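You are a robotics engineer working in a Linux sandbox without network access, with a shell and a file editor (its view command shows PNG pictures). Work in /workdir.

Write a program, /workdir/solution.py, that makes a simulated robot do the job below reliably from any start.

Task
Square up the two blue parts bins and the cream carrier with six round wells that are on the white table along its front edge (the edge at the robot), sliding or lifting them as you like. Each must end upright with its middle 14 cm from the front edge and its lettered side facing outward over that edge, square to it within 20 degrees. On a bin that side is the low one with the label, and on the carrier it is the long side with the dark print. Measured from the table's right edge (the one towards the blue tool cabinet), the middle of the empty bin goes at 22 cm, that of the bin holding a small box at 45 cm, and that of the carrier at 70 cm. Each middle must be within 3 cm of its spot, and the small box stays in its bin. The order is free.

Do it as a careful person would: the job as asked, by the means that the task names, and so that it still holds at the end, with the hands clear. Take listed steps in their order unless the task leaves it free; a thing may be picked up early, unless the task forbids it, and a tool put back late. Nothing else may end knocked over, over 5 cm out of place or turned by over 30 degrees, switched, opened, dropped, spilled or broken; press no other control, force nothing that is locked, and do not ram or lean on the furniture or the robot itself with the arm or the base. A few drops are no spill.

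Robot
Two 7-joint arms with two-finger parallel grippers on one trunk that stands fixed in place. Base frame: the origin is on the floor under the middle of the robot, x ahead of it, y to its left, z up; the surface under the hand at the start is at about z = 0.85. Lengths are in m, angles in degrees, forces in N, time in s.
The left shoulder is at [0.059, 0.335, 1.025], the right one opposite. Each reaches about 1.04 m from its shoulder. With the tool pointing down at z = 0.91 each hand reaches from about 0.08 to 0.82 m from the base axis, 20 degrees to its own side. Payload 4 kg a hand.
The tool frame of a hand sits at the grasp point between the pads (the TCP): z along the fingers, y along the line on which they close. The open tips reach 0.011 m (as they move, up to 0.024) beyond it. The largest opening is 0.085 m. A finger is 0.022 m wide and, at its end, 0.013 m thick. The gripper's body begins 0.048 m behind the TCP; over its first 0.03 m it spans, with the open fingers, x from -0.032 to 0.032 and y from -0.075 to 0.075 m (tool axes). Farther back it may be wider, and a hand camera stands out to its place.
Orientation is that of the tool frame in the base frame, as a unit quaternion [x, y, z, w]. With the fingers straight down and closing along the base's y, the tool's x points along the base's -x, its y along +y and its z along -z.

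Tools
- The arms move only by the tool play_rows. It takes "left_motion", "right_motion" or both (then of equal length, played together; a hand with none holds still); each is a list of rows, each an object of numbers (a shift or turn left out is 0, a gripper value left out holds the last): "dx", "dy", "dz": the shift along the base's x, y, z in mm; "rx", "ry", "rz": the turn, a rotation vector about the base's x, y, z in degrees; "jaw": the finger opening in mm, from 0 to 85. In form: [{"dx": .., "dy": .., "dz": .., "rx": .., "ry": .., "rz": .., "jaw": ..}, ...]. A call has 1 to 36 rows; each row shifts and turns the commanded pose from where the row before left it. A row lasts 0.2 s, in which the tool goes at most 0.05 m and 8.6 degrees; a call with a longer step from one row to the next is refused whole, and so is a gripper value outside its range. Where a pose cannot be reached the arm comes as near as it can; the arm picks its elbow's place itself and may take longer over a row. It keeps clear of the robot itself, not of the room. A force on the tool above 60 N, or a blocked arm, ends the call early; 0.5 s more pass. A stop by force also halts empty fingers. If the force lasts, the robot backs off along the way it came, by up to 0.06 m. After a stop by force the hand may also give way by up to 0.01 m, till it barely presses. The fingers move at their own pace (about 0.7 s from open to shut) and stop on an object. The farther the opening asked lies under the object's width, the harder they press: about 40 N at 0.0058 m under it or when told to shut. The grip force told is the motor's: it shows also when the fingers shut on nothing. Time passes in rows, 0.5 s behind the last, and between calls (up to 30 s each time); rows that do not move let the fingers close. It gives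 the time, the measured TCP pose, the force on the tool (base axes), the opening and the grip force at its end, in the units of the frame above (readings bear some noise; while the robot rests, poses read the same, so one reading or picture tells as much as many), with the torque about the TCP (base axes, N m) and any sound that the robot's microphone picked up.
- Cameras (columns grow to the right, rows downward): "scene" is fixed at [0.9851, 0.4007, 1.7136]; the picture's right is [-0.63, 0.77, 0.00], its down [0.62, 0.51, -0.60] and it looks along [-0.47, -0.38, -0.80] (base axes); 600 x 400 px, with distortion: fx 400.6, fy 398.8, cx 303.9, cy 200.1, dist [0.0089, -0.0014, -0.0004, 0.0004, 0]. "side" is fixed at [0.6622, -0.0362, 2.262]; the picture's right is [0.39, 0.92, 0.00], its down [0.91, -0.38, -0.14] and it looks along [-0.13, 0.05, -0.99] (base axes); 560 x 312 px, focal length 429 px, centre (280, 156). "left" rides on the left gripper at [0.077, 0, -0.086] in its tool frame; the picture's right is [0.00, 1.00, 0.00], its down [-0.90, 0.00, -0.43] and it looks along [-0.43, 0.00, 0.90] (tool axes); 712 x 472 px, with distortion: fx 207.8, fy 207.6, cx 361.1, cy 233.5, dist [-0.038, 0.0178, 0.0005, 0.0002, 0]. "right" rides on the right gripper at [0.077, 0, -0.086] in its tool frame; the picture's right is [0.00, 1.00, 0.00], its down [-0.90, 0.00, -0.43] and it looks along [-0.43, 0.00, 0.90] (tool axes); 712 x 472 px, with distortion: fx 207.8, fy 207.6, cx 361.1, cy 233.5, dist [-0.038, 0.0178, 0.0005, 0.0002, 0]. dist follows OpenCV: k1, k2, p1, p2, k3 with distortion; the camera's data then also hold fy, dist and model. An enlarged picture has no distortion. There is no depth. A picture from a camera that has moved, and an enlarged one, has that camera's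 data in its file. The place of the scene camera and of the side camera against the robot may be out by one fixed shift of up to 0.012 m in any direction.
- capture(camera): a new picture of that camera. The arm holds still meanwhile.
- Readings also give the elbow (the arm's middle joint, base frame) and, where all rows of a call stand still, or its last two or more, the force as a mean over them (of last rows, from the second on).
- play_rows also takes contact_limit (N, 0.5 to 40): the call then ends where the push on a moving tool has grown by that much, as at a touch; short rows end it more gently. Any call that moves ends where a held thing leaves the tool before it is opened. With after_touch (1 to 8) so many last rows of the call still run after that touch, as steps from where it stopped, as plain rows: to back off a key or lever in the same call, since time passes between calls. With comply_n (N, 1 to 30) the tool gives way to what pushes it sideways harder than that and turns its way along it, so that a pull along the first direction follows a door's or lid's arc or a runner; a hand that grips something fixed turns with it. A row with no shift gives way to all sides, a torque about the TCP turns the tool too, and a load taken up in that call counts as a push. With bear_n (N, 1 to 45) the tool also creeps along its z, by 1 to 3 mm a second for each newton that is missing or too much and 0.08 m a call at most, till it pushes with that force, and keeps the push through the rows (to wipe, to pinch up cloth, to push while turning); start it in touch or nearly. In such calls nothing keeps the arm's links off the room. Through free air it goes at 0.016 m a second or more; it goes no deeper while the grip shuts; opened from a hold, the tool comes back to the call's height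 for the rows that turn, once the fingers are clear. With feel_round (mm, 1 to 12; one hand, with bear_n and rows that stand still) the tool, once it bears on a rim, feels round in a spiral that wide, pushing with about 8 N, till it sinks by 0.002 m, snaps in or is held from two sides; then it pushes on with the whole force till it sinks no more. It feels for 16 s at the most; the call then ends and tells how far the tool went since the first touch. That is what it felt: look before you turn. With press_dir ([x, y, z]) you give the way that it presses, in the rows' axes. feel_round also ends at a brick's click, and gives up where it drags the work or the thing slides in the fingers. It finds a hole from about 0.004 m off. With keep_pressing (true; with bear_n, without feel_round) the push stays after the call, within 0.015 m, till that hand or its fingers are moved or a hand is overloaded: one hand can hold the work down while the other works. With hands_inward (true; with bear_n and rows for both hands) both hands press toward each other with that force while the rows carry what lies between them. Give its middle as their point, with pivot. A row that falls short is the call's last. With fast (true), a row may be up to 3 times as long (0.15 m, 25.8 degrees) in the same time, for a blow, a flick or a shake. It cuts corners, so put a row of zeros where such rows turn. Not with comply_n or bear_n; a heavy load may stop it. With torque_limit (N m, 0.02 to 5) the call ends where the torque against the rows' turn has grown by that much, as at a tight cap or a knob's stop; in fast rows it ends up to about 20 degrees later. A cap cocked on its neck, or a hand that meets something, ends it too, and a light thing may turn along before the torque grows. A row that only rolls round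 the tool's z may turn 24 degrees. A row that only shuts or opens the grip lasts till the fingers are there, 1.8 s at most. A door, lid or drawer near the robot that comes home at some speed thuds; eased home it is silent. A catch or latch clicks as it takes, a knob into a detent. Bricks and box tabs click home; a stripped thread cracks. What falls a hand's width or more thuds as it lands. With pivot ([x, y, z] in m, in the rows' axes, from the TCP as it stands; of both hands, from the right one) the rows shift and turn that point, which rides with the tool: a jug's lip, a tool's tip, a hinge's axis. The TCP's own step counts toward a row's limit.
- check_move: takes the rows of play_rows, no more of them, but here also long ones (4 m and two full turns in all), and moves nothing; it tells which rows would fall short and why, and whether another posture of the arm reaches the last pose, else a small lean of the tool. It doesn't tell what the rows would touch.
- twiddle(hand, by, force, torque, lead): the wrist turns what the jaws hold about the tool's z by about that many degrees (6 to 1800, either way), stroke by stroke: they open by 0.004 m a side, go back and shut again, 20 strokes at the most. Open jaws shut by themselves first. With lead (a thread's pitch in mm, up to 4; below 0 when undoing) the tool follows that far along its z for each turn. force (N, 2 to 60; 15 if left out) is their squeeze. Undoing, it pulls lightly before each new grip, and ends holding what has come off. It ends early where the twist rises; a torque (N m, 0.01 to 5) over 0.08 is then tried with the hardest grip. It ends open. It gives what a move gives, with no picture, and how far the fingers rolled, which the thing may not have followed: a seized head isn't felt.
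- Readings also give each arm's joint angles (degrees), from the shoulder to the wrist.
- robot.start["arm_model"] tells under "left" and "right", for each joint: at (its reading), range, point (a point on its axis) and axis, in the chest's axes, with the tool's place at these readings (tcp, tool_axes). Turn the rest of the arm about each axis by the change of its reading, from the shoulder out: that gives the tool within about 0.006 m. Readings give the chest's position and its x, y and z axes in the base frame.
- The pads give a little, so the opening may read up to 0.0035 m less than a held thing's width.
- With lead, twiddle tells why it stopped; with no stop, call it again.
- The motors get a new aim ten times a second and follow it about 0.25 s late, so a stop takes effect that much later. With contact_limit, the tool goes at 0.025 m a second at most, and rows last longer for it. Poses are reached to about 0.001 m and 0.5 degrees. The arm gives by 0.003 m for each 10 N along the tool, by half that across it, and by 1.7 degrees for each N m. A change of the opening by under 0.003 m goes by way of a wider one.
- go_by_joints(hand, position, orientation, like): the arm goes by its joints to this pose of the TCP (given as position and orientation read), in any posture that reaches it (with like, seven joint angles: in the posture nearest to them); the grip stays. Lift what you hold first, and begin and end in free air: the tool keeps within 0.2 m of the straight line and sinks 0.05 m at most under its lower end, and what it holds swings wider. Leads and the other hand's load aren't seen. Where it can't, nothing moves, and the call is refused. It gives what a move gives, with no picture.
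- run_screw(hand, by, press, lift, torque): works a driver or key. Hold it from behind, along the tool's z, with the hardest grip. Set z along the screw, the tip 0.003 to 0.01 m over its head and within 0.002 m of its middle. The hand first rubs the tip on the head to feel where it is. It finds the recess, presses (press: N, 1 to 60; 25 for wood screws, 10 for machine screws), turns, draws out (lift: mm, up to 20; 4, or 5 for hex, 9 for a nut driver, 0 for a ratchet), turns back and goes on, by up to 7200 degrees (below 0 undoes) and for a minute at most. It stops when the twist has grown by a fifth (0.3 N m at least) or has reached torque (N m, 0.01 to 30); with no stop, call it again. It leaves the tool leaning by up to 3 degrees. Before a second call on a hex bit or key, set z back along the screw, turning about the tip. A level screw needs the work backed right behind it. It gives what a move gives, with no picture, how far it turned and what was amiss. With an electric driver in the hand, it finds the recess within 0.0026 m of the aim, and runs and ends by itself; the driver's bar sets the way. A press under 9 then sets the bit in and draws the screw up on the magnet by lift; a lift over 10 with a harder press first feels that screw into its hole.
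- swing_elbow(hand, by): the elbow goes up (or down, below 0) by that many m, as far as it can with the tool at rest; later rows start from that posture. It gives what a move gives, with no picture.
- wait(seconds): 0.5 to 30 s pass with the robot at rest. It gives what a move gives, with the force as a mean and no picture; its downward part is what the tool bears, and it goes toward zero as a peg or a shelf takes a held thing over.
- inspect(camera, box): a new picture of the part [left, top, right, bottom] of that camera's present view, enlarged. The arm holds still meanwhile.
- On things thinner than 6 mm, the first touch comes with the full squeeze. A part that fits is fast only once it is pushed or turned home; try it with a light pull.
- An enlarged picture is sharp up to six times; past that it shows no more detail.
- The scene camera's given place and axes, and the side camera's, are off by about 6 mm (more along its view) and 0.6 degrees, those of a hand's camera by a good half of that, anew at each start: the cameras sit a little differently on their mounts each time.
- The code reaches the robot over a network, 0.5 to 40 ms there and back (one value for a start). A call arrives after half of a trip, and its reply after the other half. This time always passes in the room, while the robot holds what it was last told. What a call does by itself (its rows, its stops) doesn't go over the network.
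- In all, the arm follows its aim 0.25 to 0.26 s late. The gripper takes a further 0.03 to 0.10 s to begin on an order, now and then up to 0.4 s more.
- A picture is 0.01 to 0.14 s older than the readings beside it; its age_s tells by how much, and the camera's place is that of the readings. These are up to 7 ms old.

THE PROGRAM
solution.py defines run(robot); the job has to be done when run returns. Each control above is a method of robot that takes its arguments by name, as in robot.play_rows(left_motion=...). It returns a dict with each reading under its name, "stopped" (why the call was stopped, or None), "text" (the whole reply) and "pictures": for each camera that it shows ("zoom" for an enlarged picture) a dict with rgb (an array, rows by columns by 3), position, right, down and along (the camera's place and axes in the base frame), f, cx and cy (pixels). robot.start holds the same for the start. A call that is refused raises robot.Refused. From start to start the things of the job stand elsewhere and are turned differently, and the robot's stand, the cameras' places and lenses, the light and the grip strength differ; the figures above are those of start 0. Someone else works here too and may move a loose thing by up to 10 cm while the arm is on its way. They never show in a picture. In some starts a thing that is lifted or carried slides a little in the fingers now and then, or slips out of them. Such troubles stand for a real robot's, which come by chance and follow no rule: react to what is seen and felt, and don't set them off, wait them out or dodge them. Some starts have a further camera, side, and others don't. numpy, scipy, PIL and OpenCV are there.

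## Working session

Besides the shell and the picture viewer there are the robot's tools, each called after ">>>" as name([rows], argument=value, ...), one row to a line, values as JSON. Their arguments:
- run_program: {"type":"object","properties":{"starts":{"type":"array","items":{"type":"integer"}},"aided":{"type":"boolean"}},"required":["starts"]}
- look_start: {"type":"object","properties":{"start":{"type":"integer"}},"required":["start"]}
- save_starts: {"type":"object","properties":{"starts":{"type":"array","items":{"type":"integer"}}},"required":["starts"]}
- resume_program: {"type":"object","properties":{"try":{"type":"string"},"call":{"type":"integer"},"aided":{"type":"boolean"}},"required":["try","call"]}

Start 0 reads:
time: 0.0
left_position: [0.4121, 0.2042, 1.1356]
left_orientation: [0.0, 1.0, 0.0, 0.0]
left_force: [0.3, 0.7, 0.0]
left_ft_torque: [0.0, -0.02, 0.01]
left_finger_gap: 0.0851
left_gripper_force: 0.2
left_joint angles: [-9.3, 10.7, -36.1, 80.3, 6.3, 91.0, 153.9]
left_elbow: [0.1326, 0.3502, 1.4363]
right_position: [0.4267, -0.1717, 1.0656]
right_orientation: [0.0, 1.0, 0.0, 0.0]
right_force: [0.5, -0.6, 0.1]
right_ft_torque: [0.0, -0.02, 0.0]
right_finger_gap: 0.0852
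right_gripper_force: 0.0
right_joint angles: [-13.0, 18.7, -49.9, 87.4, 14.4, 80.6, 142.3]
right_elbow: [0.1843, -0.3666, 1.4244]
chest position: [-0.0, 0.0, 1.0249]
chest axes: [[1.0, 0.0, 0.0], [0.0, 1.0, 0.0], [0.0, 0.0, 1.0]]
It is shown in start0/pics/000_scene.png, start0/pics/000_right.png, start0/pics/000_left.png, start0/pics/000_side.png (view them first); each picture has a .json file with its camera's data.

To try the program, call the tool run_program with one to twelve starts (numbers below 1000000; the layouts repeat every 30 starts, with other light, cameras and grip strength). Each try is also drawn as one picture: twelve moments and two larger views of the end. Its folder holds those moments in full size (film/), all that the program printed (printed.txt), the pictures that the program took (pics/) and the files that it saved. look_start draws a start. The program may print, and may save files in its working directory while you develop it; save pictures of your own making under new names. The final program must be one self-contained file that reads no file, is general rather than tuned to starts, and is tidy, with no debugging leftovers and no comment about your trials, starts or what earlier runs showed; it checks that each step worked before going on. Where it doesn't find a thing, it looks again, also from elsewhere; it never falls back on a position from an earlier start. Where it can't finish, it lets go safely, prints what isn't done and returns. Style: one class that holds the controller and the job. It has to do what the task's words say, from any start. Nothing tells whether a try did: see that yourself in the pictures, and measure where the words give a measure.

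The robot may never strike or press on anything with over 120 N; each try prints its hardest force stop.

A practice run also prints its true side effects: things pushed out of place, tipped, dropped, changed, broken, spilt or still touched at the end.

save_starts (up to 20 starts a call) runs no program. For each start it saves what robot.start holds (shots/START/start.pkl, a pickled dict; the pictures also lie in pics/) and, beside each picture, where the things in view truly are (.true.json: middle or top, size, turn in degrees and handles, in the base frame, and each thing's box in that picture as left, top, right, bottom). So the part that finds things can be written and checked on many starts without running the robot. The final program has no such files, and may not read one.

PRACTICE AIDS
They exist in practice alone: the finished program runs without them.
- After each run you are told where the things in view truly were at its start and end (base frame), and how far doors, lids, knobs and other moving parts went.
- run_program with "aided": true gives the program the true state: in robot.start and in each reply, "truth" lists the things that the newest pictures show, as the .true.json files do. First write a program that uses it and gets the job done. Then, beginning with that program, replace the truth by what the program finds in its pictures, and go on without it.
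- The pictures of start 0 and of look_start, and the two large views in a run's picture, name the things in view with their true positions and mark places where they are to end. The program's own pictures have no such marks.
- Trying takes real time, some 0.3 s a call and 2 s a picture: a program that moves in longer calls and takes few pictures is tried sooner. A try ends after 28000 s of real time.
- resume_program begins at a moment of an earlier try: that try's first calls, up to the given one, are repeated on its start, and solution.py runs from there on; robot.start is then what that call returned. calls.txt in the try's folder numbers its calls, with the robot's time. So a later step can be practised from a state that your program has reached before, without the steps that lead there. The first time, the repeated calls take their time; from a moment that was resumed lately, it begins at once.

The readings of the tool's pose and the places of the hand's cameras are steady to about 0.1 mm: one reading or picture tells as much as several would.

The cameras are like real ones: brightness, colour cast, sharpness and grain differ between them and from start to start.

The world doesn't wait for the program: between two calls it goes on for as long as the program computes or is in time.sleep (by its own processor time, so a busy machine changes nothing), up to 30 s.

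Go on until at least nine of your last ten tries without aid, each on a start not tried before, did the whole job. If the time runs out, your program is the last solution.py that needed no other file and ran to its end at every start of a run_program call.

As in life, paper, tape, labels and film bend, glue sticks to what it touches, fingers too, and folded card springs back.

```bash
cd /workdir; ls -laR . | head -50; cat start0/pics/*.json; nproc; free -g; python3 -c "import cv2, numpy, scipy; print(cv2.__version__, numpy.__version__, scipy.__version__)"; pip list 2>/dev/null
```

```text
.:
total 16
drwxr-xr-x  4 agent agent 4096 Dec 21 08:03 .
drwxr-xr-x 22 root  root  4096 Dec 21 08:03 ..
drwxr-xr-x  2 agent agent 4096 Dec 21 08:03 pics
drwxr-xr-x  3 agent agent 4096 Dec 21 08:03 start0

./pics:
total 8
drwxr-xr-x 2 agent agent 4096 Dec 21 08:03 .
drwxr-xr-x 4 agent agent 4096 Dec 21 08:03 ..

./start0:
total 12
drwxr-xr-x 3 agent agent 4096 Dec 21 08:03 .
drwxr-xr-x 4 agent agent 4096 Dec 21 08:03 ..
drwxr-xr-x 2 agent agent 4096 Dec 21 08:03 pics

./start0/pics:
total 1308
drwxr-xr-x 2 agent agent   4096 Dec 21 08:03 .
drwxr-xr-x 3 agent agent   4096 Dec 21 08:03 ..
-rw-r--r-- 1 agent agent    274 Jan  1  1970 000_left.json
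-rw-r--r-- 1 agent agent 384796 Jan  1  1970 000_left.png
-rw-r--r-- 1 agent agent    270 Jan  1  1970 000_right.json
-rw-r--r-- 1 agent agent 370475 Jan  1  1970 000_right.png
-rw-r--r-- 1 agent agent    277 Jan  1  1970 000_scene.json
-rw-r--r-- 1 agent agent 297653 Jan  1  1970 000_scene.png
-rw-r--r-- 1 agent agent    196 Jan  1  1970 000_side.json
-rw-r--r-- 1 agent agent 255798 Jan  1  1970 000_side.png
{"position": [0.3351, 0.2055, 1.2217], "right": [0.0003, 1.0, -0.0003], "down": [0.9024, -0.0002, 0.4309], "along": [0.4309, -0.0003, -0.9024], "f": 207.8, "cx": 361.1, "cy": 233.5, "fy": 207.6, "dist": [-0.038, 0.0178, 0.0005, 0.0002, 0], "model": "radial", "age_s": 0.037}{"position": [0.3486, -0.1715, 1.1514], "right": [0.0004, 1.0, -0.0], "down": [0.9024, -0.0003, 0.431], "along": [0.431, -0.0002, -0.9024], "f": 207.8, "cx": 361.1, "cy": 233.5, "fy": 207.6, "dist": [-0.038, 0.0178, 0.0005, 0.0002, 0], "model": "radial", "age_s": 0.048}{"position": [0.9851, 0.4007, 1.7136], "right": [-0.6346, 0.7729, 0.0], "down": [0.6155, 0.5053, -0.6049], "along": [-0.4675, -0.3838, -0.7963], "f": 400.6, "cx": 303.9, "cy": 200.1, "fy": 398.8, "dist": [0.0089, -0.0014, -0.0004, 0.0004, 0], "model": "radial", "age_s": 0.033}{"position": [0.6622, -0.0362, 2.262], "right": [0.3875, 0.9219, 0.0], "down": [0.9131, -0.3838, -0.1378], "along": [-0.127, 0.0534, -0.9905], "f": 428.6, "cx": 280.0, "cy": 156.0, "age_s": 0.018}2
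               total        used        free      shared  buff/cache   available
Mem:               3           0           3           0           0           3
Swap:              0           0           0
4.12.0 2.3.5 1.16.1
```

View /workdir/start0/pics/000_scene.png

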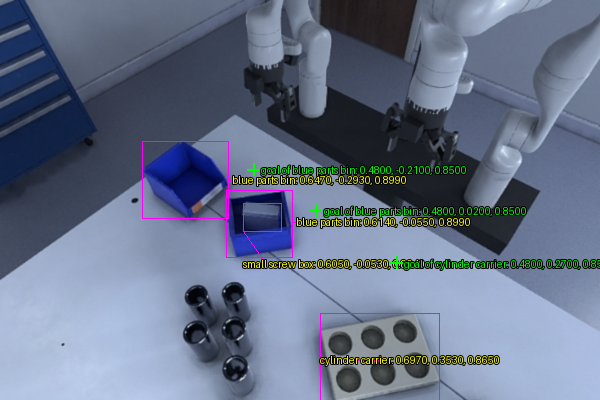

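View /workdir/start0/pics/000_right.png

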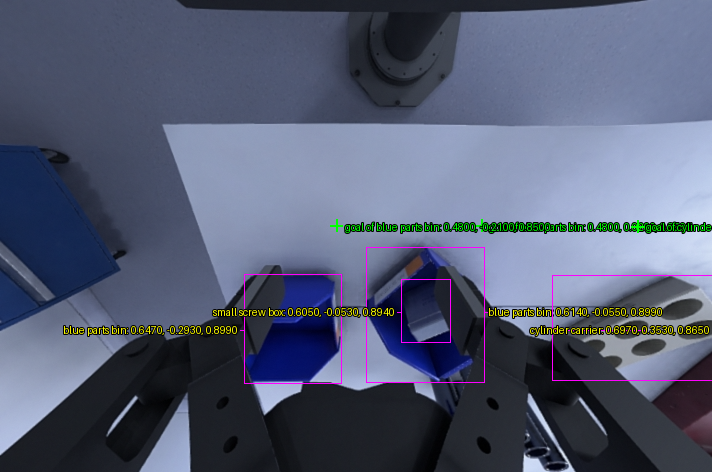

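View /workdir/start0/pics/000_left.png

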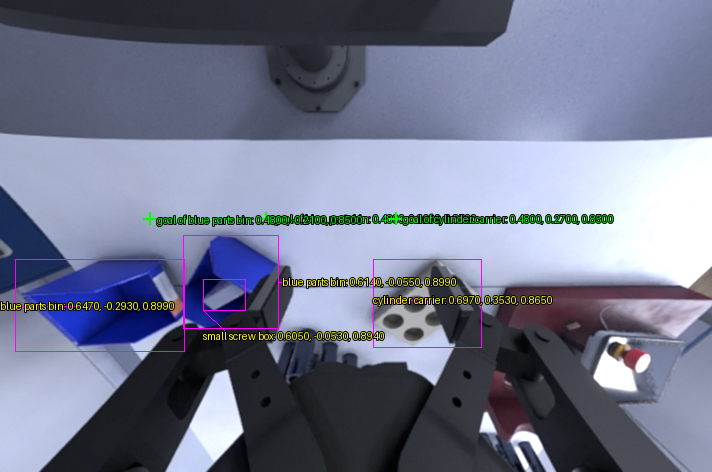

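View /workdir/start0/pics/000_side.png

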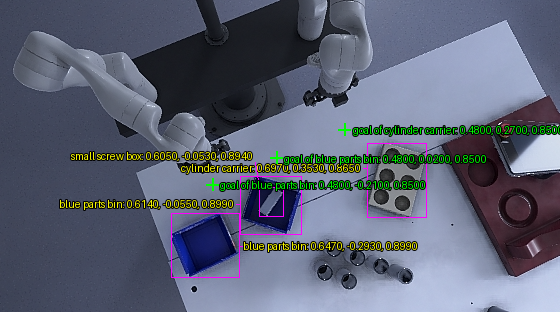

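>>> save_starts(starts=[0,1,2,3,4,5,6,7,8,9,10,11,12,13,14,15,16,17,18,19])

```text
shots/0: start.pkl, pics/000_scene.true.json, pics/000_right.true.json, pics/000_left.true.json, pics/000_side.true.json
shots/1: start.pkl, pics/000_scene.true.json, pics/000_right.true.json, pics/000_left.true.json, pics/000_side.true.json
shots/2: start.pkl, pics/000_scene.true.json, pics/000_right.true.json, pics/000_left.true.json, pics/000_side.true.json
shots/3: start.pkl, pics/000_scene.true.json, pics/000_right.true.json, pics/000_left.true.json, pics/000_side.true.json
shots/4: start.pkl, pics/000_scene.true.json, pics/000_right.true.json, pics/000_left.true.json, pics/000_side.true.json
shots/5: start.pkl, pics/000_scene.true.json, pics/000_right.true.json, pics/000_left.true.json, pics/000_side.true.json
shots/6: start.pkl, pics/000_scene.true.json, pics/000_right.true.json, pics/000_left.true.json, pics/000_side.true.json
shots/7: start.pkl, pics/000_scene.true.json, pics/000_right.true.json, pics/000_left.true.json, pics/000_side.true.json
shots/8: start.pkl, pics/000_scene.true.json, pics/000_right.true.json, pics/000_left.true.json, pics/000_side.true.json
shots/9: start.pkl, pics/000_scene.true.json, pics/000_right.true.json, pics/000_left.true.json, pics/000_side.true.json
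shots/10: start.pkl, pics/000_scene.true.json, pics/000_right.true.json, pics/000_left.true.json, pics/000_side.true.json
shots/11: start.pkl, pics/000_scene.true.json, pics/000_right.true.json, pics/000_left.true.json, pics/000_side.true.json
shots/12: start.pkl, pics/000_scene.true.json, pics/000_right.true.json, pics/000_left.true.json, pics/000_side.true.json
shots/13: start.pkl, pics/000_scene.true.json, pics/000_right.true.json, pics/000_left.true.json, pics/000_side.true.json
shots/14: start.pkl, pics/000_scene.true.json, pics/000_right.true.json, pics/000_left.true.json, pics/000_side.true.json
shots/15: start.pkl, pics/000_scene.true.json, pics/000_right.true.json, pics/000_left.true.json, pics/000_side.true.json
shots/16: start.pkl, pics/000_scene.true.json, pics/000_right.true.json, pics/000_left.true.json, pics/000_side.true.json
shots/17: start.pkl, pics/000_scene.true.json, pics/000_right.true.json, pics/000_left.true.json, pics/000_side.true.json
shots/18: start.pkl, pics/000_scene.true.json, pics/000_right.true.json, pics/000_left.true.json, pics/000_side.true.json
shots/19: start.pkl, pics/000_scene.true.json, pics/000_right.true.json, pics/000_left.true.json, pics/000_side.true.json
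```

```bash
cd /workdir; ls shots/0 shots/0/pics; for f in shots/0/pics/*.true.json; do echo $f; cat $f; echo; done; python3 -c "
import pickle
d=pickle.load(open('shots/0/start.pkl','rb'))
for k,v in d.items():
    if k=='pictures':
        for c,p in v.items(): print(c,{a:(b if a!='rgb' else b.shape) for a,b in p.items()})
    else: print(repr(k),':',v)
"
```

```text
shots/0:
pics
start.pkl

shots/0/pics:
000_left.json
000_left.png
000_left.true.json
000_right.json
000_right.png
000_right.true.json
000_scene.json
000_scene.png
000_scene.true.json
000_side.json
000_side.png
000_side.true.json
shots/0/pics/000_left.true.json
{"time_s": 0.0, "things": [{"name": "blue parts bin", "centre": [0.614, -0.055, 0.899], "size": [0.14, 0.158, 0.098], "yaw": -40.0, "tilt": 0, "foot_top_z": [0.85, 0.948], "box": [183, 235, 278, 328]}, {"name": "white table", "top": [1.052, 0.258, 0.85], "size": [1.361, 1.405], "yaw": -90.0}, {"name": "blue parts bin", "centre": [0.647, -0.293, 0.899], "size": [0.138, 0.158, 0.098], "yaw": -178.0, "tilt": 0, "foot_top_z": [0.85, 0.948], "box": [15, 259, 184, 351]}, {"name": "cylinder carrier", "centre": [0.697, 0.353, 0.865], "size": [0.21, 0.14, 0.03], "yaw": -40.0, "tilt": 0, "foot_top_z": [0.85, 0.88], "box": [373, 259, 481, 347]}, {"name": "small screw box", "centre": [0.605, -0.053, 0.894], "size": [0.088, 0.03, 0.082], "yaw": -58.0, "tilt": 0, "foot_top_z": [0.853, 0.935], "box": [203, 279, 245, 310]}]}
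shots/0/pics/000_right.true.json
{"time_s": 0.0, "things": [{"name": "blue parts bin", "centre": [0.614, -0.055, 0.899], "size": [0.14, 0.158, 0.098], "yaw": -40.0, "tilt": 0, "foot_top_z": [0.85, 0.948], "box": [366, 247, 484, 382]}, {"name": "white table", "top": [1.052, 0.258, 0.85], "size": [1.361, 1.405], "yaw": -90.0}, {"name": "blue parts bin", "centre": [0.647, -0.293, 0.899], "size": [0.138, 0.158, 0.098], "yaw": -178.0, "tilt": 0, "foot_top_z": [0.85, 0.948], "box": [244, 274, 341, 383]}, {"name": "cylinder carrier", "centre": [0.697, 0.353, 0.865], "size": [0.21, 0.14, 0.03], "yaw": -40.0, "tilt": 0, "foot_top_z": [0.85, 0.88], "box": [552, 275, 743, 380]}, {"name": "small screw box", "centre": [0.605, -0.053, 0.894], "size": [0.088, 0.03, 0.082], "yaw": -58.0, "tilt": 0, "foot_top_z": [0.853, 0.935], "box": [401, 279, 450, 342]}]}
shots/0/pics/000_scene.true.json
{"time_s": 0.0, "things": [{"name": "blue parts bin", "centre": [0.614, -0.055, 0.899], "size": [0.14, 0.158, 0.098], "yaw": -40.0, "tilt": 0, "foot_top_z": [0.85, 0.948], "box": [226, 190, 292, 257]}, {"name": "white table", "top": [1.052, 0.258, 0.85], "size": [1.361, 1.405], "yaw": -90.0}, {"name": "blue parts bin", "centre": [0.647, -0.293, 0.899], "size": [0.138, 0.158, 0.098], "yaw": -178.0, "tilt": 0, "foot_top_z": [0.85, 0.948], "box": [142, 141, 228, 218]}, {"name": "cylinder carrier", "centre": [0.697, 0.353, 0.865], "size": [0.21, 0.14, 0.03], "yaw": -40.0, "tilt": 0, "foot_top_z": [0.85, 0.88], "box": [320, 313, 439, 402]}, {"name": "small screw box", "centre": [0.605, -0.053, 0.894], "size": [0.088, 0.03, 0.082], "yaw": -58.0, "tilt": 0, "foot_top_z": [0.853, 0.935], "box": [243, 203, 281, 231]}]}
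shots/0/pics/000_side.true.json
{"time_s": 0.0, "things": [{"name": "blue parts bin", "centre": [0.614, -0.055, 0.899], "size": [0.14, 0.158, 0.098], "yaw": -40.0, "tilt": 0, "foot_top_z": [0.85, 0.948], "box": [240, 176, 301, 234]}, {"name": "white table", "top": [1.052, 0.258, 0.85], "size": [1.361, 1.405], "yaw": -90.0}, {"name": "blue parts bin", "centre": [0.647, -0.293, 0.899], "size": [0.138, 0.158, 0.098], "yaw": -178.0, "tilt": 0, "foot_top_z": [0.85, 0.948], "box": [171, 213, 239, 277]}, {"name": "cylinder carrier", "centre": [0.697, 0.353, 0.865], "size": [0.21, 0.14, 0.03], "yaw": -40.0, "tilt": 0, "foot_top_z": [0.85, 0.88], "box": [367, 143, 426, 217]}, {"name": "small screw box", "centre": [0.605, -0.053, 0.894], "size": [0.088, 0.03, 0.082], "yaw": -58.0, "tilt": 0, "foot_top_z": [0.853, 0.935], "box": [259, 187, 283, 216]}]}
'stopped' : None
'text' : time: 0.0
left_position: [0.4121, 0.2042, 1.1356]
left_orientation: [0.0, 1.0, 0.0, 0.0]
left_force: [0.3, 0.7, 0.0]
left_ft_torque: [0.0, -0.02, 0.01]
left_finger_gap: 0.0851
left_gripper_force: 0.2
left_joint angles: [-9.3, 10.7, -36.1, 80.3, 6.3, 91.0, 153.9]
left_elbow: [0.1326, 0.3502, 1.4363]
right_position: [0.4267, -0.1717, 1.0656]
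right_orientation: [0.0, 1.0, 0.0, 0.0]
right_force: [0.5, -0.6, 0.1]
right_ft_torque: [0.0, -0.02, 0.0]
right_finger_gap: 0.0852
right_gripper_force: 0.0
right_joint angles: [-13.0, 18.7, -49.9, 87.4, 14.4, 80.6, 142.3]
right_elbow: [0.1843, -0.3666, 1.4244]
chest position: [-0.0, 0.0, 1.0249]
chest axes: [[1.0, 0.0, 0.0], [0.0, 1.0, 0.0], [0.0, 0.0, 1.0]]
'time' : 0.0
'left_position' : [0.4121, 0.2042, 1.1356]
'left_orientation' : [0.0, 1.0, 0.0, 0.0]
'left_force' : [0.3, 0.7, 0.0]
'left_ft_torque' : [0.0, -0.02, 0.01]
'left_finger_gap' : 0.0851
'left_gripper_force' : 0.2
'left_joint angles' : [-9.3, 10.7, -36.1, 80.3, 6.3, 91.0, 153.9]
'left_elbow' : [0.1326, 0.3502, 1.4363]
'right_position' : [0.4267, -0.1717, 1.0656]
'right_orientation' : [0.0, 1.0, 0.0, 0.0]
'right_force' : [0.5, -0.6, 0.1]
'right_ft_torque' : [0.0, -0.02, 0.0]
'right_finger_gap' : 0.0852
'right_gripper_force' : 0.0
'right_joint angles' : [-13.0, 18.7, -49.9, 87.4, 14.4, 80.6, 142.3]
'right_elbow' : [0.1843, -0.3666, 1.4244]
'chest position' : [-0.0, 0.0, 1.0249]
'chest axes' : [[1.0, 0.0, 0.0], [0.0, 1.0, 0.0], [0.0, 0.0, 1.0]]
scene {'position': array([0.9851, 0.4007, 1.7136]), 'right': array([-0.6346,  0.7729,  0.    ]), 'down': array([ 0.6155,  0.5053, -0.6049]), 'along': array([-0.4675, -0.3838, -0.7963]), 'f': 400.6, 'cx': 303.9, 'cy': 200.1, 'fy': 398.8, 'dist': array([ 0.0089, -0.0014, -0.0004,  0.0004,  0.    ]), 'model': 'radial', 'age_s': 0.033, 'rgb': (400, 600, 3)}
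right {'position': array([ 0.3486, -0.1715,  1.1514]), 'right': array([ 4.e-04,  1.e+00, -0.e+00]), 'down': array([ 9.024e-01, -3.000e-04,  4.310e-01]), 'along': array([ 4.310e-01, -2.000e-04, -9.024e-01]), 'f': 207.8, 'cx': 361.1, 'cy': 233.5, 'fy': 207.6, 'dist': array([-0.038 ,  0.0178,  0.0005,  0.0002,  0.    ]), 'model': 'radial', 'age_s': 0.048, 'rgb': (472, 712, 3)}
left {'position': array([0.3351, 0.2055, 1.2217]), 'right': array([ 3.e-04,  1.e+00, -3.e-04]), 'down': array([ 9.024e-01, -2.000e-04,  4.309e-01]), 'along': array([ 4.309e-01, -3.000e-04, -9.024e-01]), 'f': 207.8, 'cx': 361.1, 'cy': 233.5, 'fy': 207.6, 'dist': array([-0.038 ,  0.0178,  0.0005,  0.0002,  0.    ]), 'model': 'radial', 'age_s': 0.037, 'rgb': (472, 712, 3)}
side {'position': array([ 0.6622, -0.0362,  2.262 ]), 'right': array([0.3875, 0.9219, 0.    ]), 'down': array([ 0.9131, -0.3838, -0.1378]), 'along': array([-0.127 ,  0.0534, -0.9905]), 'f': 428.6, 'cx': 280.0, 'cy': 156.0, 'age_s': 0.018, 'rgb': (312, 560, 3)}
'arm_model' : {'left': {'at': [-9.34, 10.75, -36.05, 80.31, 6.3, 90.96, 153.87], 'range': [[-175.0, 175.0], [-126.0, 126.0], [-175.0, 175.0], [2.0, 145.0], [-175.0, 175.0], [-117.0, 117.0], [-175.0, 175.0]], 'point': [[0.06, 0.33, -0.1284], [0.0591, 0.3353, 0.0], [0.0968, 0.348, 0.2067], [0.1327, 0.3486, 0.4141], [0.317, 0.2512, 0.4183], [0.412, 0.2044, 0.4201], [0.412, 0.2042, 0.2526]], 'axis': [[0.0, 0.0, -1.0], [-0.1623, 0.9867, 0.0], [0.184, 0.0303, 0.9825], [0.4393, 0.8916, -0.1097], [0.8977, -0.4403, 0.0168], [0.4403, 0.8978, 0.0], [0.0001, -0.0001, -1.0]], 'slides': [False, False, False, False, False, False, False], 'tcp': [0.412, 0.2042, 0.1106], 'tool_axes': [[-1.0, -0.0001, -0.0001], [-0.0001, 1.0, -0.0001], [0.0001, -0.0001, -1.0]]}, 'right': {'at': [-13.03, 18.69, -49.91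, 87.43, 14.39, 80.58, 142.25], 'range': [[-175.0, 175.0], [-126.0, 126.0], [-175.0, 175.0], [2.0, 145.0], [-175.0, 175.0], [-117.0, 117.0], [-175.0, 175.0]], 'point': [[0.06, -0.33, -0.1284], [0.0588, -0.3352, 0.0], [0.123, -0.3566, 0.1993], [0.1851, -0.3668, 0.4001], [0.3441, -0.2359, 0.3676], [0.4267, -0.1718, 0.3503], [0.4266, -0.1716, 0.1828]], 'axis': [[0.0, 0.0, 1.0], [0.2254, 0.9743, 0.0], [-0.3122, 0.0722, -0.9473], [-0.5609, 0.7908, 0.2451], [-0.7801, -0.604, 0.1636], [-0.6122, 0.7907, 0.0], [-0.0001, 0.0, 1.0]], 'slides': [False, False, False, False, False, False, False], 'tcp': [0.4266, -0.1716, 0.0408], 'tool_axes': [[-1.0, 0.0, -0.0001], [0.0, 1.0, 0.0], [0.0001, 0.0, -1.0]]}}
```

>>> save_starts(starts=[20,21,22,23,24,25,26,27,28,29,30,31,32,33,34,35,36,37,38,39])

```text
shots/20: start.pkl, pics/000_scene.true.json, pics/000_right.true.json, pics/000_left.true.json, pics/000_side.true.json
shots/21: start.pkl, pics/000_scene.true.json, pics/000_right.true.json, pics/000_left.true.json, pics/000_side.true.json
shots/22: start.pkl, pics/000_scene.true.json, pics/000_right.true.json, pics/000_left.true.json, pics/000_side.true.json
shots/23: start.pkl, pics/000_scene.true.json, pics/000_right.true.json, pics/000_left.true.json, pics/000_side.true.json
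shots/24: start.pkl, pics/000_scene.true.json, pics/000_right.true.json, pics/000_left.true.json, pics/000_side.true.json
shots/25: start.pkl, pics/000_scene.true.json, pics/000_right.true.json, pics/000_left.true.json, pics/000_side.true.json
shots/26: start.pkl, pics/000_scene.true.json, pics/000_right.true.json, pics/000_left.true.json, pics/000_side.true.json
shots/27: start.pkl, pics/000_scene.true.json, pics/000_right.true.json, pics/000_left.true.json, pics/000_side.true.json
shots/28: start.pkl, pics/000_scene.true.json, pics/000_right.true.json, pics/000_left.true.json, pics/000_side.true.json
shots/29: start.pkl, pics/000_scene.true.json, pics/000_right.true.json, pics/000_left.true.json, pics/000_side.true.json
shots/30: start.pkl, pics/000_scene.true.json, pics/000_right.true.json, pics/000_left.true.json, pics/000_side.true.json
shots/31: start.pkl, pics/000_scene.true.json, pics/000_right.true.json, pics/000_left.true.json, pics/000_side.true.json
shots/32: start.pkl, pics/000_scene.true.json, pics/000_right.true.json, pics/000_left.true.json, pics/000_side.true.json
shots/33: start.pkl, pics/000_scene.true.json, pics/000_right.true.json, pics/000_left.true.json, pics/000_side.true.json
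shots/34: start.pkl, pics/000_scene.true.json, pics/000_right.true.json, pics/000_left.true.json, pics/000_side.true.json
shots/35: start.pkl, pics/000_scene.true.json, pics/000_right.true.json, pics/000_left.true.json, pics/000_side.true.json
shots/36: start.pkl, pics/000_scene.true.json, pics/000_right.true.json, pics/000_left.true.json, pics/000_side.true.json
shots/37: start.pkl, pics/000_scene.true.json, pics/000_right.true.json, pics/000_left.true.json, pics/000_side.true.json
shots/38: start.pkl, pics/000_scene.true.json, pics/000_right.true.json, pics/000_left.true.json, pics/000_side.true.json
shots/39: start.pkl, pics/000_scene.true.json, pics/000_right.true.json, pics/000_left.true.json, pics/000_side.true.json
```

```bash
cd /workdir; mkdir -p dev; cat > dev/list.py <<'E'
import pickle,json,glob,os,numpy as np
for s in sorted(int(x) for x in os.listdir('shots')):
    d=pickle.load(open(f'shots/{s}/start.pkl','rb'))
    th={}
    for f in glob.glob(f'shots/{s}/pics/*.true.json'):
        for t in json.load(open(f))['things']:
            th[(t['name'],tuple(t.get('centre',t.get('top'))))]=t
    print(s,list(d['pictures']),d['left_position'],d['right_position'],d['chest position'],d['left_orientation'],d['right_orientation'], d['pictures']['scene']['position'],d['pictures']['scene']['rgb'].shape,d['pictures']['scene']['f'], d['pictures']['left']['f'],d['pictures']['left']['rgb'].shape)
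    for k in sorted(th):
        t=th[k]; print('    ',t['name'],k[1],t['size'],t['yaw'],t.get('tilt'))
E
python3 dev/list.py
```

```text
0 ['scene', 'right', 'left', 'side'] [0.4121, 0.2042, 1.1356] [0.4267, -0.1717, 1.0656] [-0.0, 0.0, 1.0249] [0.0, 1.0, 0.0, 0.0] [0.0, 1.0, 0.0, 0.0] [0.9851 0.4007 1.7136] (400, 600, 3) 400.6 207.8 (472, 712, 3)
     blue parts bin (0.614, -0.055, 0.899) [0.14, 0.158, 0.098] -40.0 0
     blue parts bin (0.647, -0.293, 0.899) [0.138, 0.158, 0.098] -178.0 0
     cylinder carrier (0.697, 0.353, 0.865) [0.21, 0.14, 0.03] -40.0 0
     small screw box (0.605, -0.053, 0.894) [0.088, 0.03, 0.082] -58.0 0
     white table (1.052, 0.258, 0.85) [1.361, 1.405] -90.0 None
1 ['scene', 'right', 'left', 'side'] [0.4083, 0.2115, 1.1642] [0.3696, -0.0713, 1.1439] [0.0001, 0.0, 1.0247] [0.0, 1.0, 0.0, 0.0] [0.0, 1.0, 0.0, 0.0] [ 0.8313 -0.418   1.6737] (400, 600, 3) 380.8 207.8 (472, 712, 3)
     black cylinder (0.76, 0.117, 0.909) [0.047, 0.047, 0.118] 21.0 0
     blue parts bin (0.564, -0.005, 0.899) [0.14, 0.158, 0.098] -40.0 0
     blue parts bin (0.582, -0.236, 0.899) [0.138, 0.158, 0.098] -80.0 0
     cylinder carrier (0.626, 0.444, 0.865) [0.21, 0.14, 0.03] -40.0 0
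     small screw box (0.555, -0.003, 0.894) [0.088, 0.03, 0.082] -58.0 0
     white table (1.003, 0.307, 0.85) [1.361, 1.405] -90.0 None
2 ['scene', 'right', 'left', 'side'] [0.4027, 0.2218, 1.106] [0.4369, -0.1434, 1.1396] [0.0001, -0.0001, 1.0247] [0.001, 1.0, -0.001, 0.001] [0.0, 1.0, 0.0, 0.0] [1.1595 0.0683 1.675 ] (400, 600, 3) 487.2 207.8 (472, 712, 3)
     black cylinder (0.76, 0.067, 0.909) [0.047, 0.047, 0.118] 21.0 0
     blue parts bin (0.564, -0.055, 0.899) [0.14, 0.158, 0.098] -40.0 0
     blue parts bin (0.627, -0.307, 0.899) [0.138, 0.158, 0.098] -29.0 0
     cylinder carrier (0.622, 0.366, 0.865) [0.21, 0.14, 0.03] -40.0 0
     small screw box (0.555, -0.053, 0.894) [0.088, 0.03, 0.082] -58.0 0
     white table (1.003, 0.257, 0.85) [1.361, 1.405] -90.0 None
3 ['scene', 'right', 'left', 'side'] [0.4722, 0.269, 1.0837] [0.3663, -0.0867, 1.1642] [0.0001, -0.0, 1.0248] [0.0, 1.0, 0.0, 0.0] [0.0, 1.0, 0.0, 0.0] [1.1578 0.0106 1.6502] (400, 600, 3) 509.8 207.8 (472, 712, 3)
     black cylinder (0.76, 0.117, 0.909) [0.047, 0.047, 0.118] 21.0 0
     black cylinder (0.81, 0.17, 0.909) [0.047, 0.047, 0.118] -16.0 0
     black cylinder (0.811, 0.064, 0.909) [0.047, 0.047, 0.118] 58.0 0
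     black cylinder (0.859, 0.224, 0.909) [0.047, 0.047, 0.118] -53.0 0
     blue parts bin (0.564, -0.005, 0.899) [0.14, 0.158, 0.098] -40.0 0
     blue parts bin (0.671, -0.309, 0.899) [0.138, 0.158, 0.098] 177.0 0
     cylinder carrier (0.639, 0.314, 0.865) [0.21, 0.14, 0.03] -40.0 0
     small screw box (0.555, -0.003, 0.894) [0.088, 0.03, 0.082] -58.0 0
     white table (1.003, 0.307, 0.85) [1.361, 1.405] -90.0 None
4 ['scene', 'right', 'left', 'side'] [0.4387, 0.1372, 1.0576] [0.4214, -0.1839, 1.1408] [-0.0, -0.0001, 1.0249] [0.0, 1.0, 0.0, 0.0] [0.0, 1.0, 0.0, 0.0] [1.1835 0.2229 1.5982] (400, 600, 3) 451.5 207.8 (472, 712, 3)
     black cylinder (0.76, 0.017, 0.909) [0.047, 0.047, 0.118] 21.0 0
     black cylinder (0.81, 0.07, 0.909) [0.047, 0.047, 0.118] -16.0 0
     black cylinder (0.811, -0.036, 0.909) [0.047, 0.047, 0.118] 58.0 0
     black cylinder (0.859, 0.124, 0.909) [0.047, 0.047, 0.118] -53.0 0
     blue parts bin (0.564, -0.105, 0.899) [0.14, 0.158, 0.098] -40.0 0
     blue parts bin (0.607, -0.384, 0.899) [0.138, 0.158, 0.098] 125.0 0
     cylinder carrier (0.664, 0.297, 0.865) [0.21, 0.14, 0.03] -40.0 0
     small screw box (0.555, -0.103, 0.894) [0.088, 0.03, 0.082] -58.0 0
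     white table (1.003, 0.207, 0.85) [1.361, 1.405] -90.0 None
5 ['scene', 'right', 'left', 'side'] [0.4635, 0.2844, 1.058] [0.3524, -0.1319, 1.1654] [-0.0001, -0.0001, 1.0248] [0.0, 1.0, 0.0, 0.001] [0.0, 1.0, 0.0, 0.0] [0.8496 0.7176 1.6344] (400, 600, 3) 385.2 207.8 (472, 712, 3)
     black cylinder (0.81, 0.117, 0.909) [0.047, 0.047, 0.118] 21.0 0
     black cylinder (0.86, 0.17, 0.909) [0.047, 0.047, 0.118] -16.0 0
     blue parts bin (0.614, -0.005, 0.899) [0.14, 0.158, 0.098] -40.0 0
     blue parts bin (0.675, -0.213, 0.899) [0.138, 0.158, 0.098] 177.0 0
     cylinder carrier (0.712, 0.426, 0.865) [0.21, 0.14, 0.03] -40.0 0
     small screw box (0.605, -0.003, 0.894) [0.088, 0.03, 0.082] -58.0 0
     white table (1.053, 0.307, 0.85) [1.361, 1.405] -90.0 None
6 ['scene', 'right', 'left', 'side'] [0.3939, 0.2369, 1.1553] [0.4275, -0.1694, 1.0587] [-0.0001, -0.0001, 1.0248] [0.0, 1.0, 0.0, 0.0] [0.0, 1.0, 0.0, 0.0] [ 0.9387 -0.4732  2.0522] (400, 600, 3) 496.4 207.8 (472, 712, 3)
     blue parts bin (0.564, -0.005, 0.899) [0.14, 0.158, 0.098] -40.0 0
     blue parts bin (0.656, -0.218, 0.899) [0.138, 0.158, 0.098] -80.0 0
     cylinder carrier (0.598, 0.363, 0.865) [0.21, 0.14, 0.03] -40.0 0
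     small screw box (0.555, -0.003, 0.894) [0.088, 0.03, 0.082] -58.0 0
     white table (1.003, 0.307, 0.85) [1.361, 1.405] -90.0 None
7 ['scene', 'right', 'left', 'side'] [0.4451, 0.1149, 1.1056] [0.4806, -0.2542, 1.0699] [0.0, -0.0002, 1.0248] [0.0, 1.0, 0.0, 0.0] [0.0, 1.0, 0.0, 0.001] [1.1289 0.1752 1.7228] (400, 600, 3) 469.2 207.8 (472, 712, 3)
     black cylinder (0.81, 0.017, 0.909) [0.047, 0.047, 0.118] 21.0 0
     blue parts bin (0.614, -0.105, 0.899) [0.14, 0.158, 0.098] -40.0 0
     blue parts bin (0.646, -0.366, 0.899) [0.138, 0.158, 0.098] -33.0 0
     cylinder carrier (0.638, 0.335, 0.865) [0.21, 0.14, 0.03] -40.0 0
     small screw box (0.605, -0.103, 0.894) [0.088, 0.03, 0.082] -58.0 0
     white table (1.052, 0.208, 0.85) [1.361, 1.405] -90.0 None
8 ['scene', 'right', 'left', 'side'] [0.4286, 0.1658, 1.0922] [0.4318, -0.1578, 1.0567] [0.0001, -0.0001, 1.0248] [0.0, 1.0, 0.0, 0.0] [0.0, 1.0, 0.0, 0.0] [ 1.2817 -0.1572  1.4776] (400, 600, 3) 516.3 207.8 (472, 712, 3)
     black cylinder (0.76, 0.067, 0.909) [0.047, 0.047, 0.118] 21.0 0
     black cylinder (0.81, 0.12, 0.909) [0.047, 0.047, 0.118] -16.0 0
     black cylinder (0.811, 0.014, 0.909) [0.047, 0.047, 0.118] 58.0 0
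     blue parts bin (0.564, -0.055, 0.899) [0.14, 0.158, 0.098] -40.0 0
     blue parts bin (0.641, -0.279, 0.899) [0.138, 0.158, 0.098] -129.0 0
     cylinder carrier (0.634, 0.377, 0.865) [0.21, 0.14, 0.03] -40.0 0
     small screw box (0.555, -0.053, 0.894) [0.088, 0.03, 0.082] -58.0 0
9 ['scene', 'right', 'left', 'side'] [0.4165, 0.1944, 1.108] [0.4239, -0.1778, 1.1188] [0.0001, -0.0001, 1.025] [0.0, 1.0, -0.001, 0.001] [0.0, 1.0, 0.0, 0.0] [ 0.8894 -0.2097  1.7783] (400, 600, 3) 396.8 207.8 (472, 712, 3)
     black cylinder (0.71, 0.067, 0.909) [0.047, 0.047, 0.118] 21.0 0
     black cylinder (0.76, 0.12, 0.909) [0.047, 0.047, 0.118] -16.0 0
     black cylinder (0.761, 0.014, 0.909) [0.047, 0.047, 0.118] 58.0 0
     black cylinder (0.809, 0.174, 0.909) [0.047, 0.047, 0.118] -53.0 0
     blue parts bin (0.514, -0.055, 0.899) [0.14, 0.158, 0.098] -40.0 0
     blue parts bin (0.561, -0.277, 0.899) [0.138, 0.158, 0.098] -66.0 0
     cylinder carrier (0.562, 0.371, 0.865) [0.21, 0.14, 0.03] -40.0 0
     small screw box (0.505, -0.053, 0.894) [0.088, 0.03, 0.082] -58.0 0
     white table (0.953, 0.257, 0.85) [1.361, 1.405] -90.0 None
10 ['scene', 'right', 'left', 'side'] [0.4161, 0.196, 1.1304] [0.4041, -0.2191, 1.1405] [-0.0001, -0.0, 1.0247] [0.0, 1.0, 0.0, 0.0] [0.0, 1.0, 0.0, 0.0] [ 1.0222 -0.6146  1.4549] (400, 600, 3) 435.9 207.8 (472, 712, 3)
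     black cylinder (0.76, 0.067, 0.909) [0.047, 0.047, 0.118] 21.0 0
     blue parts bin (0.564, -0.055, 0.899) [0.14, 0.158, 0.098] -40.0 0
     blue parts bin (0.625, -0.33, 0.899) [0.138, 0.158, 0.098] -29.0 0
     cylinder carrier (0.642, 0.258, 0.865) [0.21, 0.14, 0.03] -40.0 0
     small screw box (0.555, -0.053, 0.894) [0.088, 0.03, 0.082] -58.0 0
11 ['scene', 'right', 'left', 'side'] [0.4129, 0.2031, 1.0971] [0.3506, -0.1363, 1.1558] [0.0003, -0.0001, 1.0249] [0.0, 1.0, 0.0, 0.001] [0.0, 1.0, 0.0, 0.0] [1.0032 0.6297 1.6049] (400, 600, 3) 470.6 207.8 (472, 712, 3)
     black cylinder (0.76, 0.067, 0.909) [0.047, 0.047, 0.118] 21.0 0
     black cylinder (0.81, 0.12, 0.909) [0.047, 0.047, 0.118] -16.0 0
     blue parts bin (0.564, -0.055, 0.899) [0.14, 0.158, 0.098] -40.0 0
     blue parts bin (0.665, -0.303, 0.899) [0.138, 0.158, 0.098] 72.0 0
     cylinder carrier (0.602, 0.392, 0.865) [0.21, 0.14, 0.03] -40.0 0
     small screw box (0.555, -0.053, 0.894) [0.088, 0.03, 0.082] -58.0 0
     white table (1.002, 0.258, 0.85) [1.361, 1.405] -90.0 None
12 ['scene', 'right', 'left', 'side'] [0.4167, 0.1946, 1.1013] [0.4474, -0.1059, 1.1045] [0.0, 0.0, 1.0247] [0.0, 1.0, 0.0, 0.0] [0.0, 1.0, 0.0, 0.0] [ 1.1795 -0.1264  1.6077] (400, 600, 3) 502.5 207.8 (472, 712, 3)
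     black cylinder (0.76, 0.117, 0.909) [0.047, 0.047, 0.118] 21.0 0
     black cylinder (0.81, 0.17, 0.909) [0.047, 0.047, 0.118] -16.0 0
     black cylinder (0.811, 0.064, 0.909) [0.047, 0.047, 0.118] 58.0 0
     blue parts bin (0.564, -0.005, 0.899) [0.14, 0.158, 0.098] -40.0 0
     blue parts bin (0.662, -0.271, 0.899) [0.138, 0.158, 0.098] 97.0 0
     cylinder carrier (0.623, 0.377, 0.865) [0.21, 0.14, 0.03] -40.0 0
     small screw box (0.555, -0.003, 0.894) [0.088, 0.03, 0.082] -58.0 0
     white table (1.003, 0.307, 0.85) [1.361, 1.405] -90.0 None
13 ['scene', 'right', 'left', 'side'] [0.4187, 0.1903, 1.122] [0.3645, -0.0929, 1.1564] [0.0, 0.0001, 1.0248] [0.0, 1.0, 0.0, 0.0] [0.0, 1.0, 0.0, 0.0] [1.2229 0.2547 1.6129] (400, 600, 3) 455.7 207.8 (472, 712, 3)
     blue parts bin (0.614, -0.005, 0.899) [0.14, 0.158, 0.098] -40.0 0
     blue parts bin (0.721, -0.232, 0.899) [0.138, 0.158, 0.098] 118.0 0
     cylinder carrier (0.707, 0.344, 0.865) [0.21, 0.14, 0.03] -40.0 0
     small screw box (0.605, -0.003, 0.894) [0.088, 0.03, 0.082] -58.0 0
     white table (1.053, 0.307, 0.85) [1.361, 1.405] -90.0 None
14 ['scene', 'right', 'left', 'side'] [0.4081, 0.2118, 1.1475] [0.4227, -0.1808, 1.1282] [-0.0001, 0.0, 1.0247] [0.0, 1.0, 0.0, 0.0] [0.0, 1.0, 0.0, 0.0] [ 1.2072 -0.6044  1.7887] (400, 600, 3) 534.1 207.8 (472, 712, 3)
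     black cylinder (0.76, 0.067, 0.909) [0.047, 0.047, 0.118] 21.0 0
     blue parts bin (0.564, -0.055, 0.899) [0.14, 0.158, 0.098] -40.0 0
     blue parts bin (0.583, -0.273, 0.899) [0.138, 0.158, 0.098] -58.0 0
     cylinder carrier (0.605, 0.294, 0.865) [0.21, 0.14, 0.03] -40.0 0
     small screw box (0.555, -0.053, 0.894) [0.088, 0.03, 0.082] -58.0 0
     white table (1.002, 0.258, 0.85) [1.361, 1.405] -90.0 None
15 ['scene', 'right', 'left', 'side'] [0.4111, 0.2058, 1.0918] [0.5009, -0.2113, 1.0577] [-0.0001, 0.0001, 1.0248] [0.0, 1.0, 0.0, 0.0] [0.0, 1.0, 0.0, 0.001] [0.881  0.5124 1.7383] (400, 600, 3) 397.2 207.8 (472, 712, 3)
     black cylinder (0.76, 0.067, 0.909) [0.047, 0.047, 0.118] 21.0 0
     black cylinder (0.81, 0.12, 0.909) [0.047, 0.047, 0.118] -16.0 0
     black cylinder (0.811, 0.014, 0.909) [0.047, 0.047, 0.118] 58.0 0
     blue parts bin (0.564, -0.055, 0.899) [0.14, 0.158, 0.098] -40.0 0
     blue parts bin (0.604, -0.277, 0.899) [0.138, 0.158, 0.098] 171.0 0
     cylinder carrier (0.629, 0.408, 0.865) [0.21, 0.14, 0.03] -40.0 0
     small screw box (0.555, -0.053, 0.894) [0.088, 0.03, 0.082] -58.0 0
     white table (1.003, 0.257, 0.85) [1.361, 1.405] -90.0 None
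16 ['scene', 'right', 'left', 'side'] [0.4196, 0.1881, 1.1051] [0.4095, -0.2093, 1.1471] [-0.0001, 0.0001, 1.0249] [0.0, 1.0, -0.001, 0.001] [0.0, 1.0, 0.001, 0.001] [1.0292 0.3507 1.668 ] (400, 600, 3) 463.5 207.8 (472, 712, 3)
     black cylinder (0.76, 0.067, 0.909) [0.047, 0.047, 0.118] 21.0 0
     black cylinder (0.81, 0.12, 0.909) [0.047, 0.047, 0.118] -16.0 0
     blue parts bin (0.564, -0.055, 0.899) [0.14, 0.158, 0.098] -40.0 0
     blue parts bin (0.615, -0.341, 0.899) [0.138, 0.158, 0.098] -27.0 0
     cylinder carrier (0.596, 0.299, 0.865) [0.21, 0.14, 0.03] -40.0 0
     small screw box (0.555, -0.053, 0.894) [0.088, 0.03, 0.082] -58.0 0
     white table (1.002, 0.258, 0.85) [1.361, 1.405] -90.0 None
17 ['scene', 'right', 'left', 'side'] [0.426, 0.1732, 1.0966] [0.4133, -0.202, 1.1238] [-0.0001, -0.0001, 1.0248] [0.0, 1.0, 0.0, 0.0] [0.0, 1.0, 0.001, 0.001] [1.0512 0.4474 1.5731] (400, 600, 3) 458.7 207.8 (472, 712, 3)
     black cylinder (0.76, 0.067, 0.909) [0.047, 0.047, 0.118] 21.0 0
     black cylinder (0.81, 0.12, 0.909) [0.047, 0.047, 0.118] -16.0 0
     blue parts bin (0.564, -0.055, 0.899) [0.14, 0.158, 0.098] -40.0 0
     blue parts bin (0.611, -0.351, 0.899) [0.138, 0.158, 0.098] -65.0 0
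     cylinder carrier (0.654, 0.285, 0.865) [0.21, 0.14, 0.03] -40.0 0
     small screw box (0.555, -0.053, 0.894) [0.088, 0.03, 0.082] -58.0 0
18 ['scene', 'right', 'left', 'side'] [0.4669, 0.2781, 1.0981] [0.4131, -0.2023, 1.0901] [0.0001, 0.0001, 1.0249] [0.0, 1.0, 0.0, 0.001] [0.0, 1.0, 0.0, 0.0] [ 1.0127 -0.4955  2.046 ] (400, 600, 3) 497.8 207.8 (472, 712, 3)
     black cylinder (0.71, 0.067, 0.909) [0.047, 0.047, 0.118] 21.0 0
     black cylinder (0.76, 0.12, 0.909) [0.047, 0.047, 0.118] -16.0 0
     black cylinder (0.761, 0.014, 0.909) [0.047, 0.047, 0.118] 58.0 0
     black cylinder (0.809, 0.174, 0.909) [0.047, 0.047, 0.118] -53.0 0
     black cylinder (0.812, 0.069, 0.909) [0.047, 0.047, 0.118] 95.0 0
     black cylinder (0.863, 0.228, 0.909) [0.047, 0.047, 0.118] -90.0 0
     blue parts bin (0.514, -0.055, 0.899) [0.14, 0.158, 0.098] -40.0 0
     blue parts bin (0.6, -0.291, 0.899) [0.138, 0.158, 0.098] -25.0 0
     cylinder carrier (0.618, 0.364, 0.865) [0.21, 0.14, 0.03] -40.0 0Traceback (most recent call last):
  File "/workdir/dev/list.py", line 10, in <module>
    t=th[k]; print('    ',t['name'],k[1],t['size'],t['yaw'],t.get('tilt'))
                                         ~^^^^^^^^
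KeyError: 'size'
```

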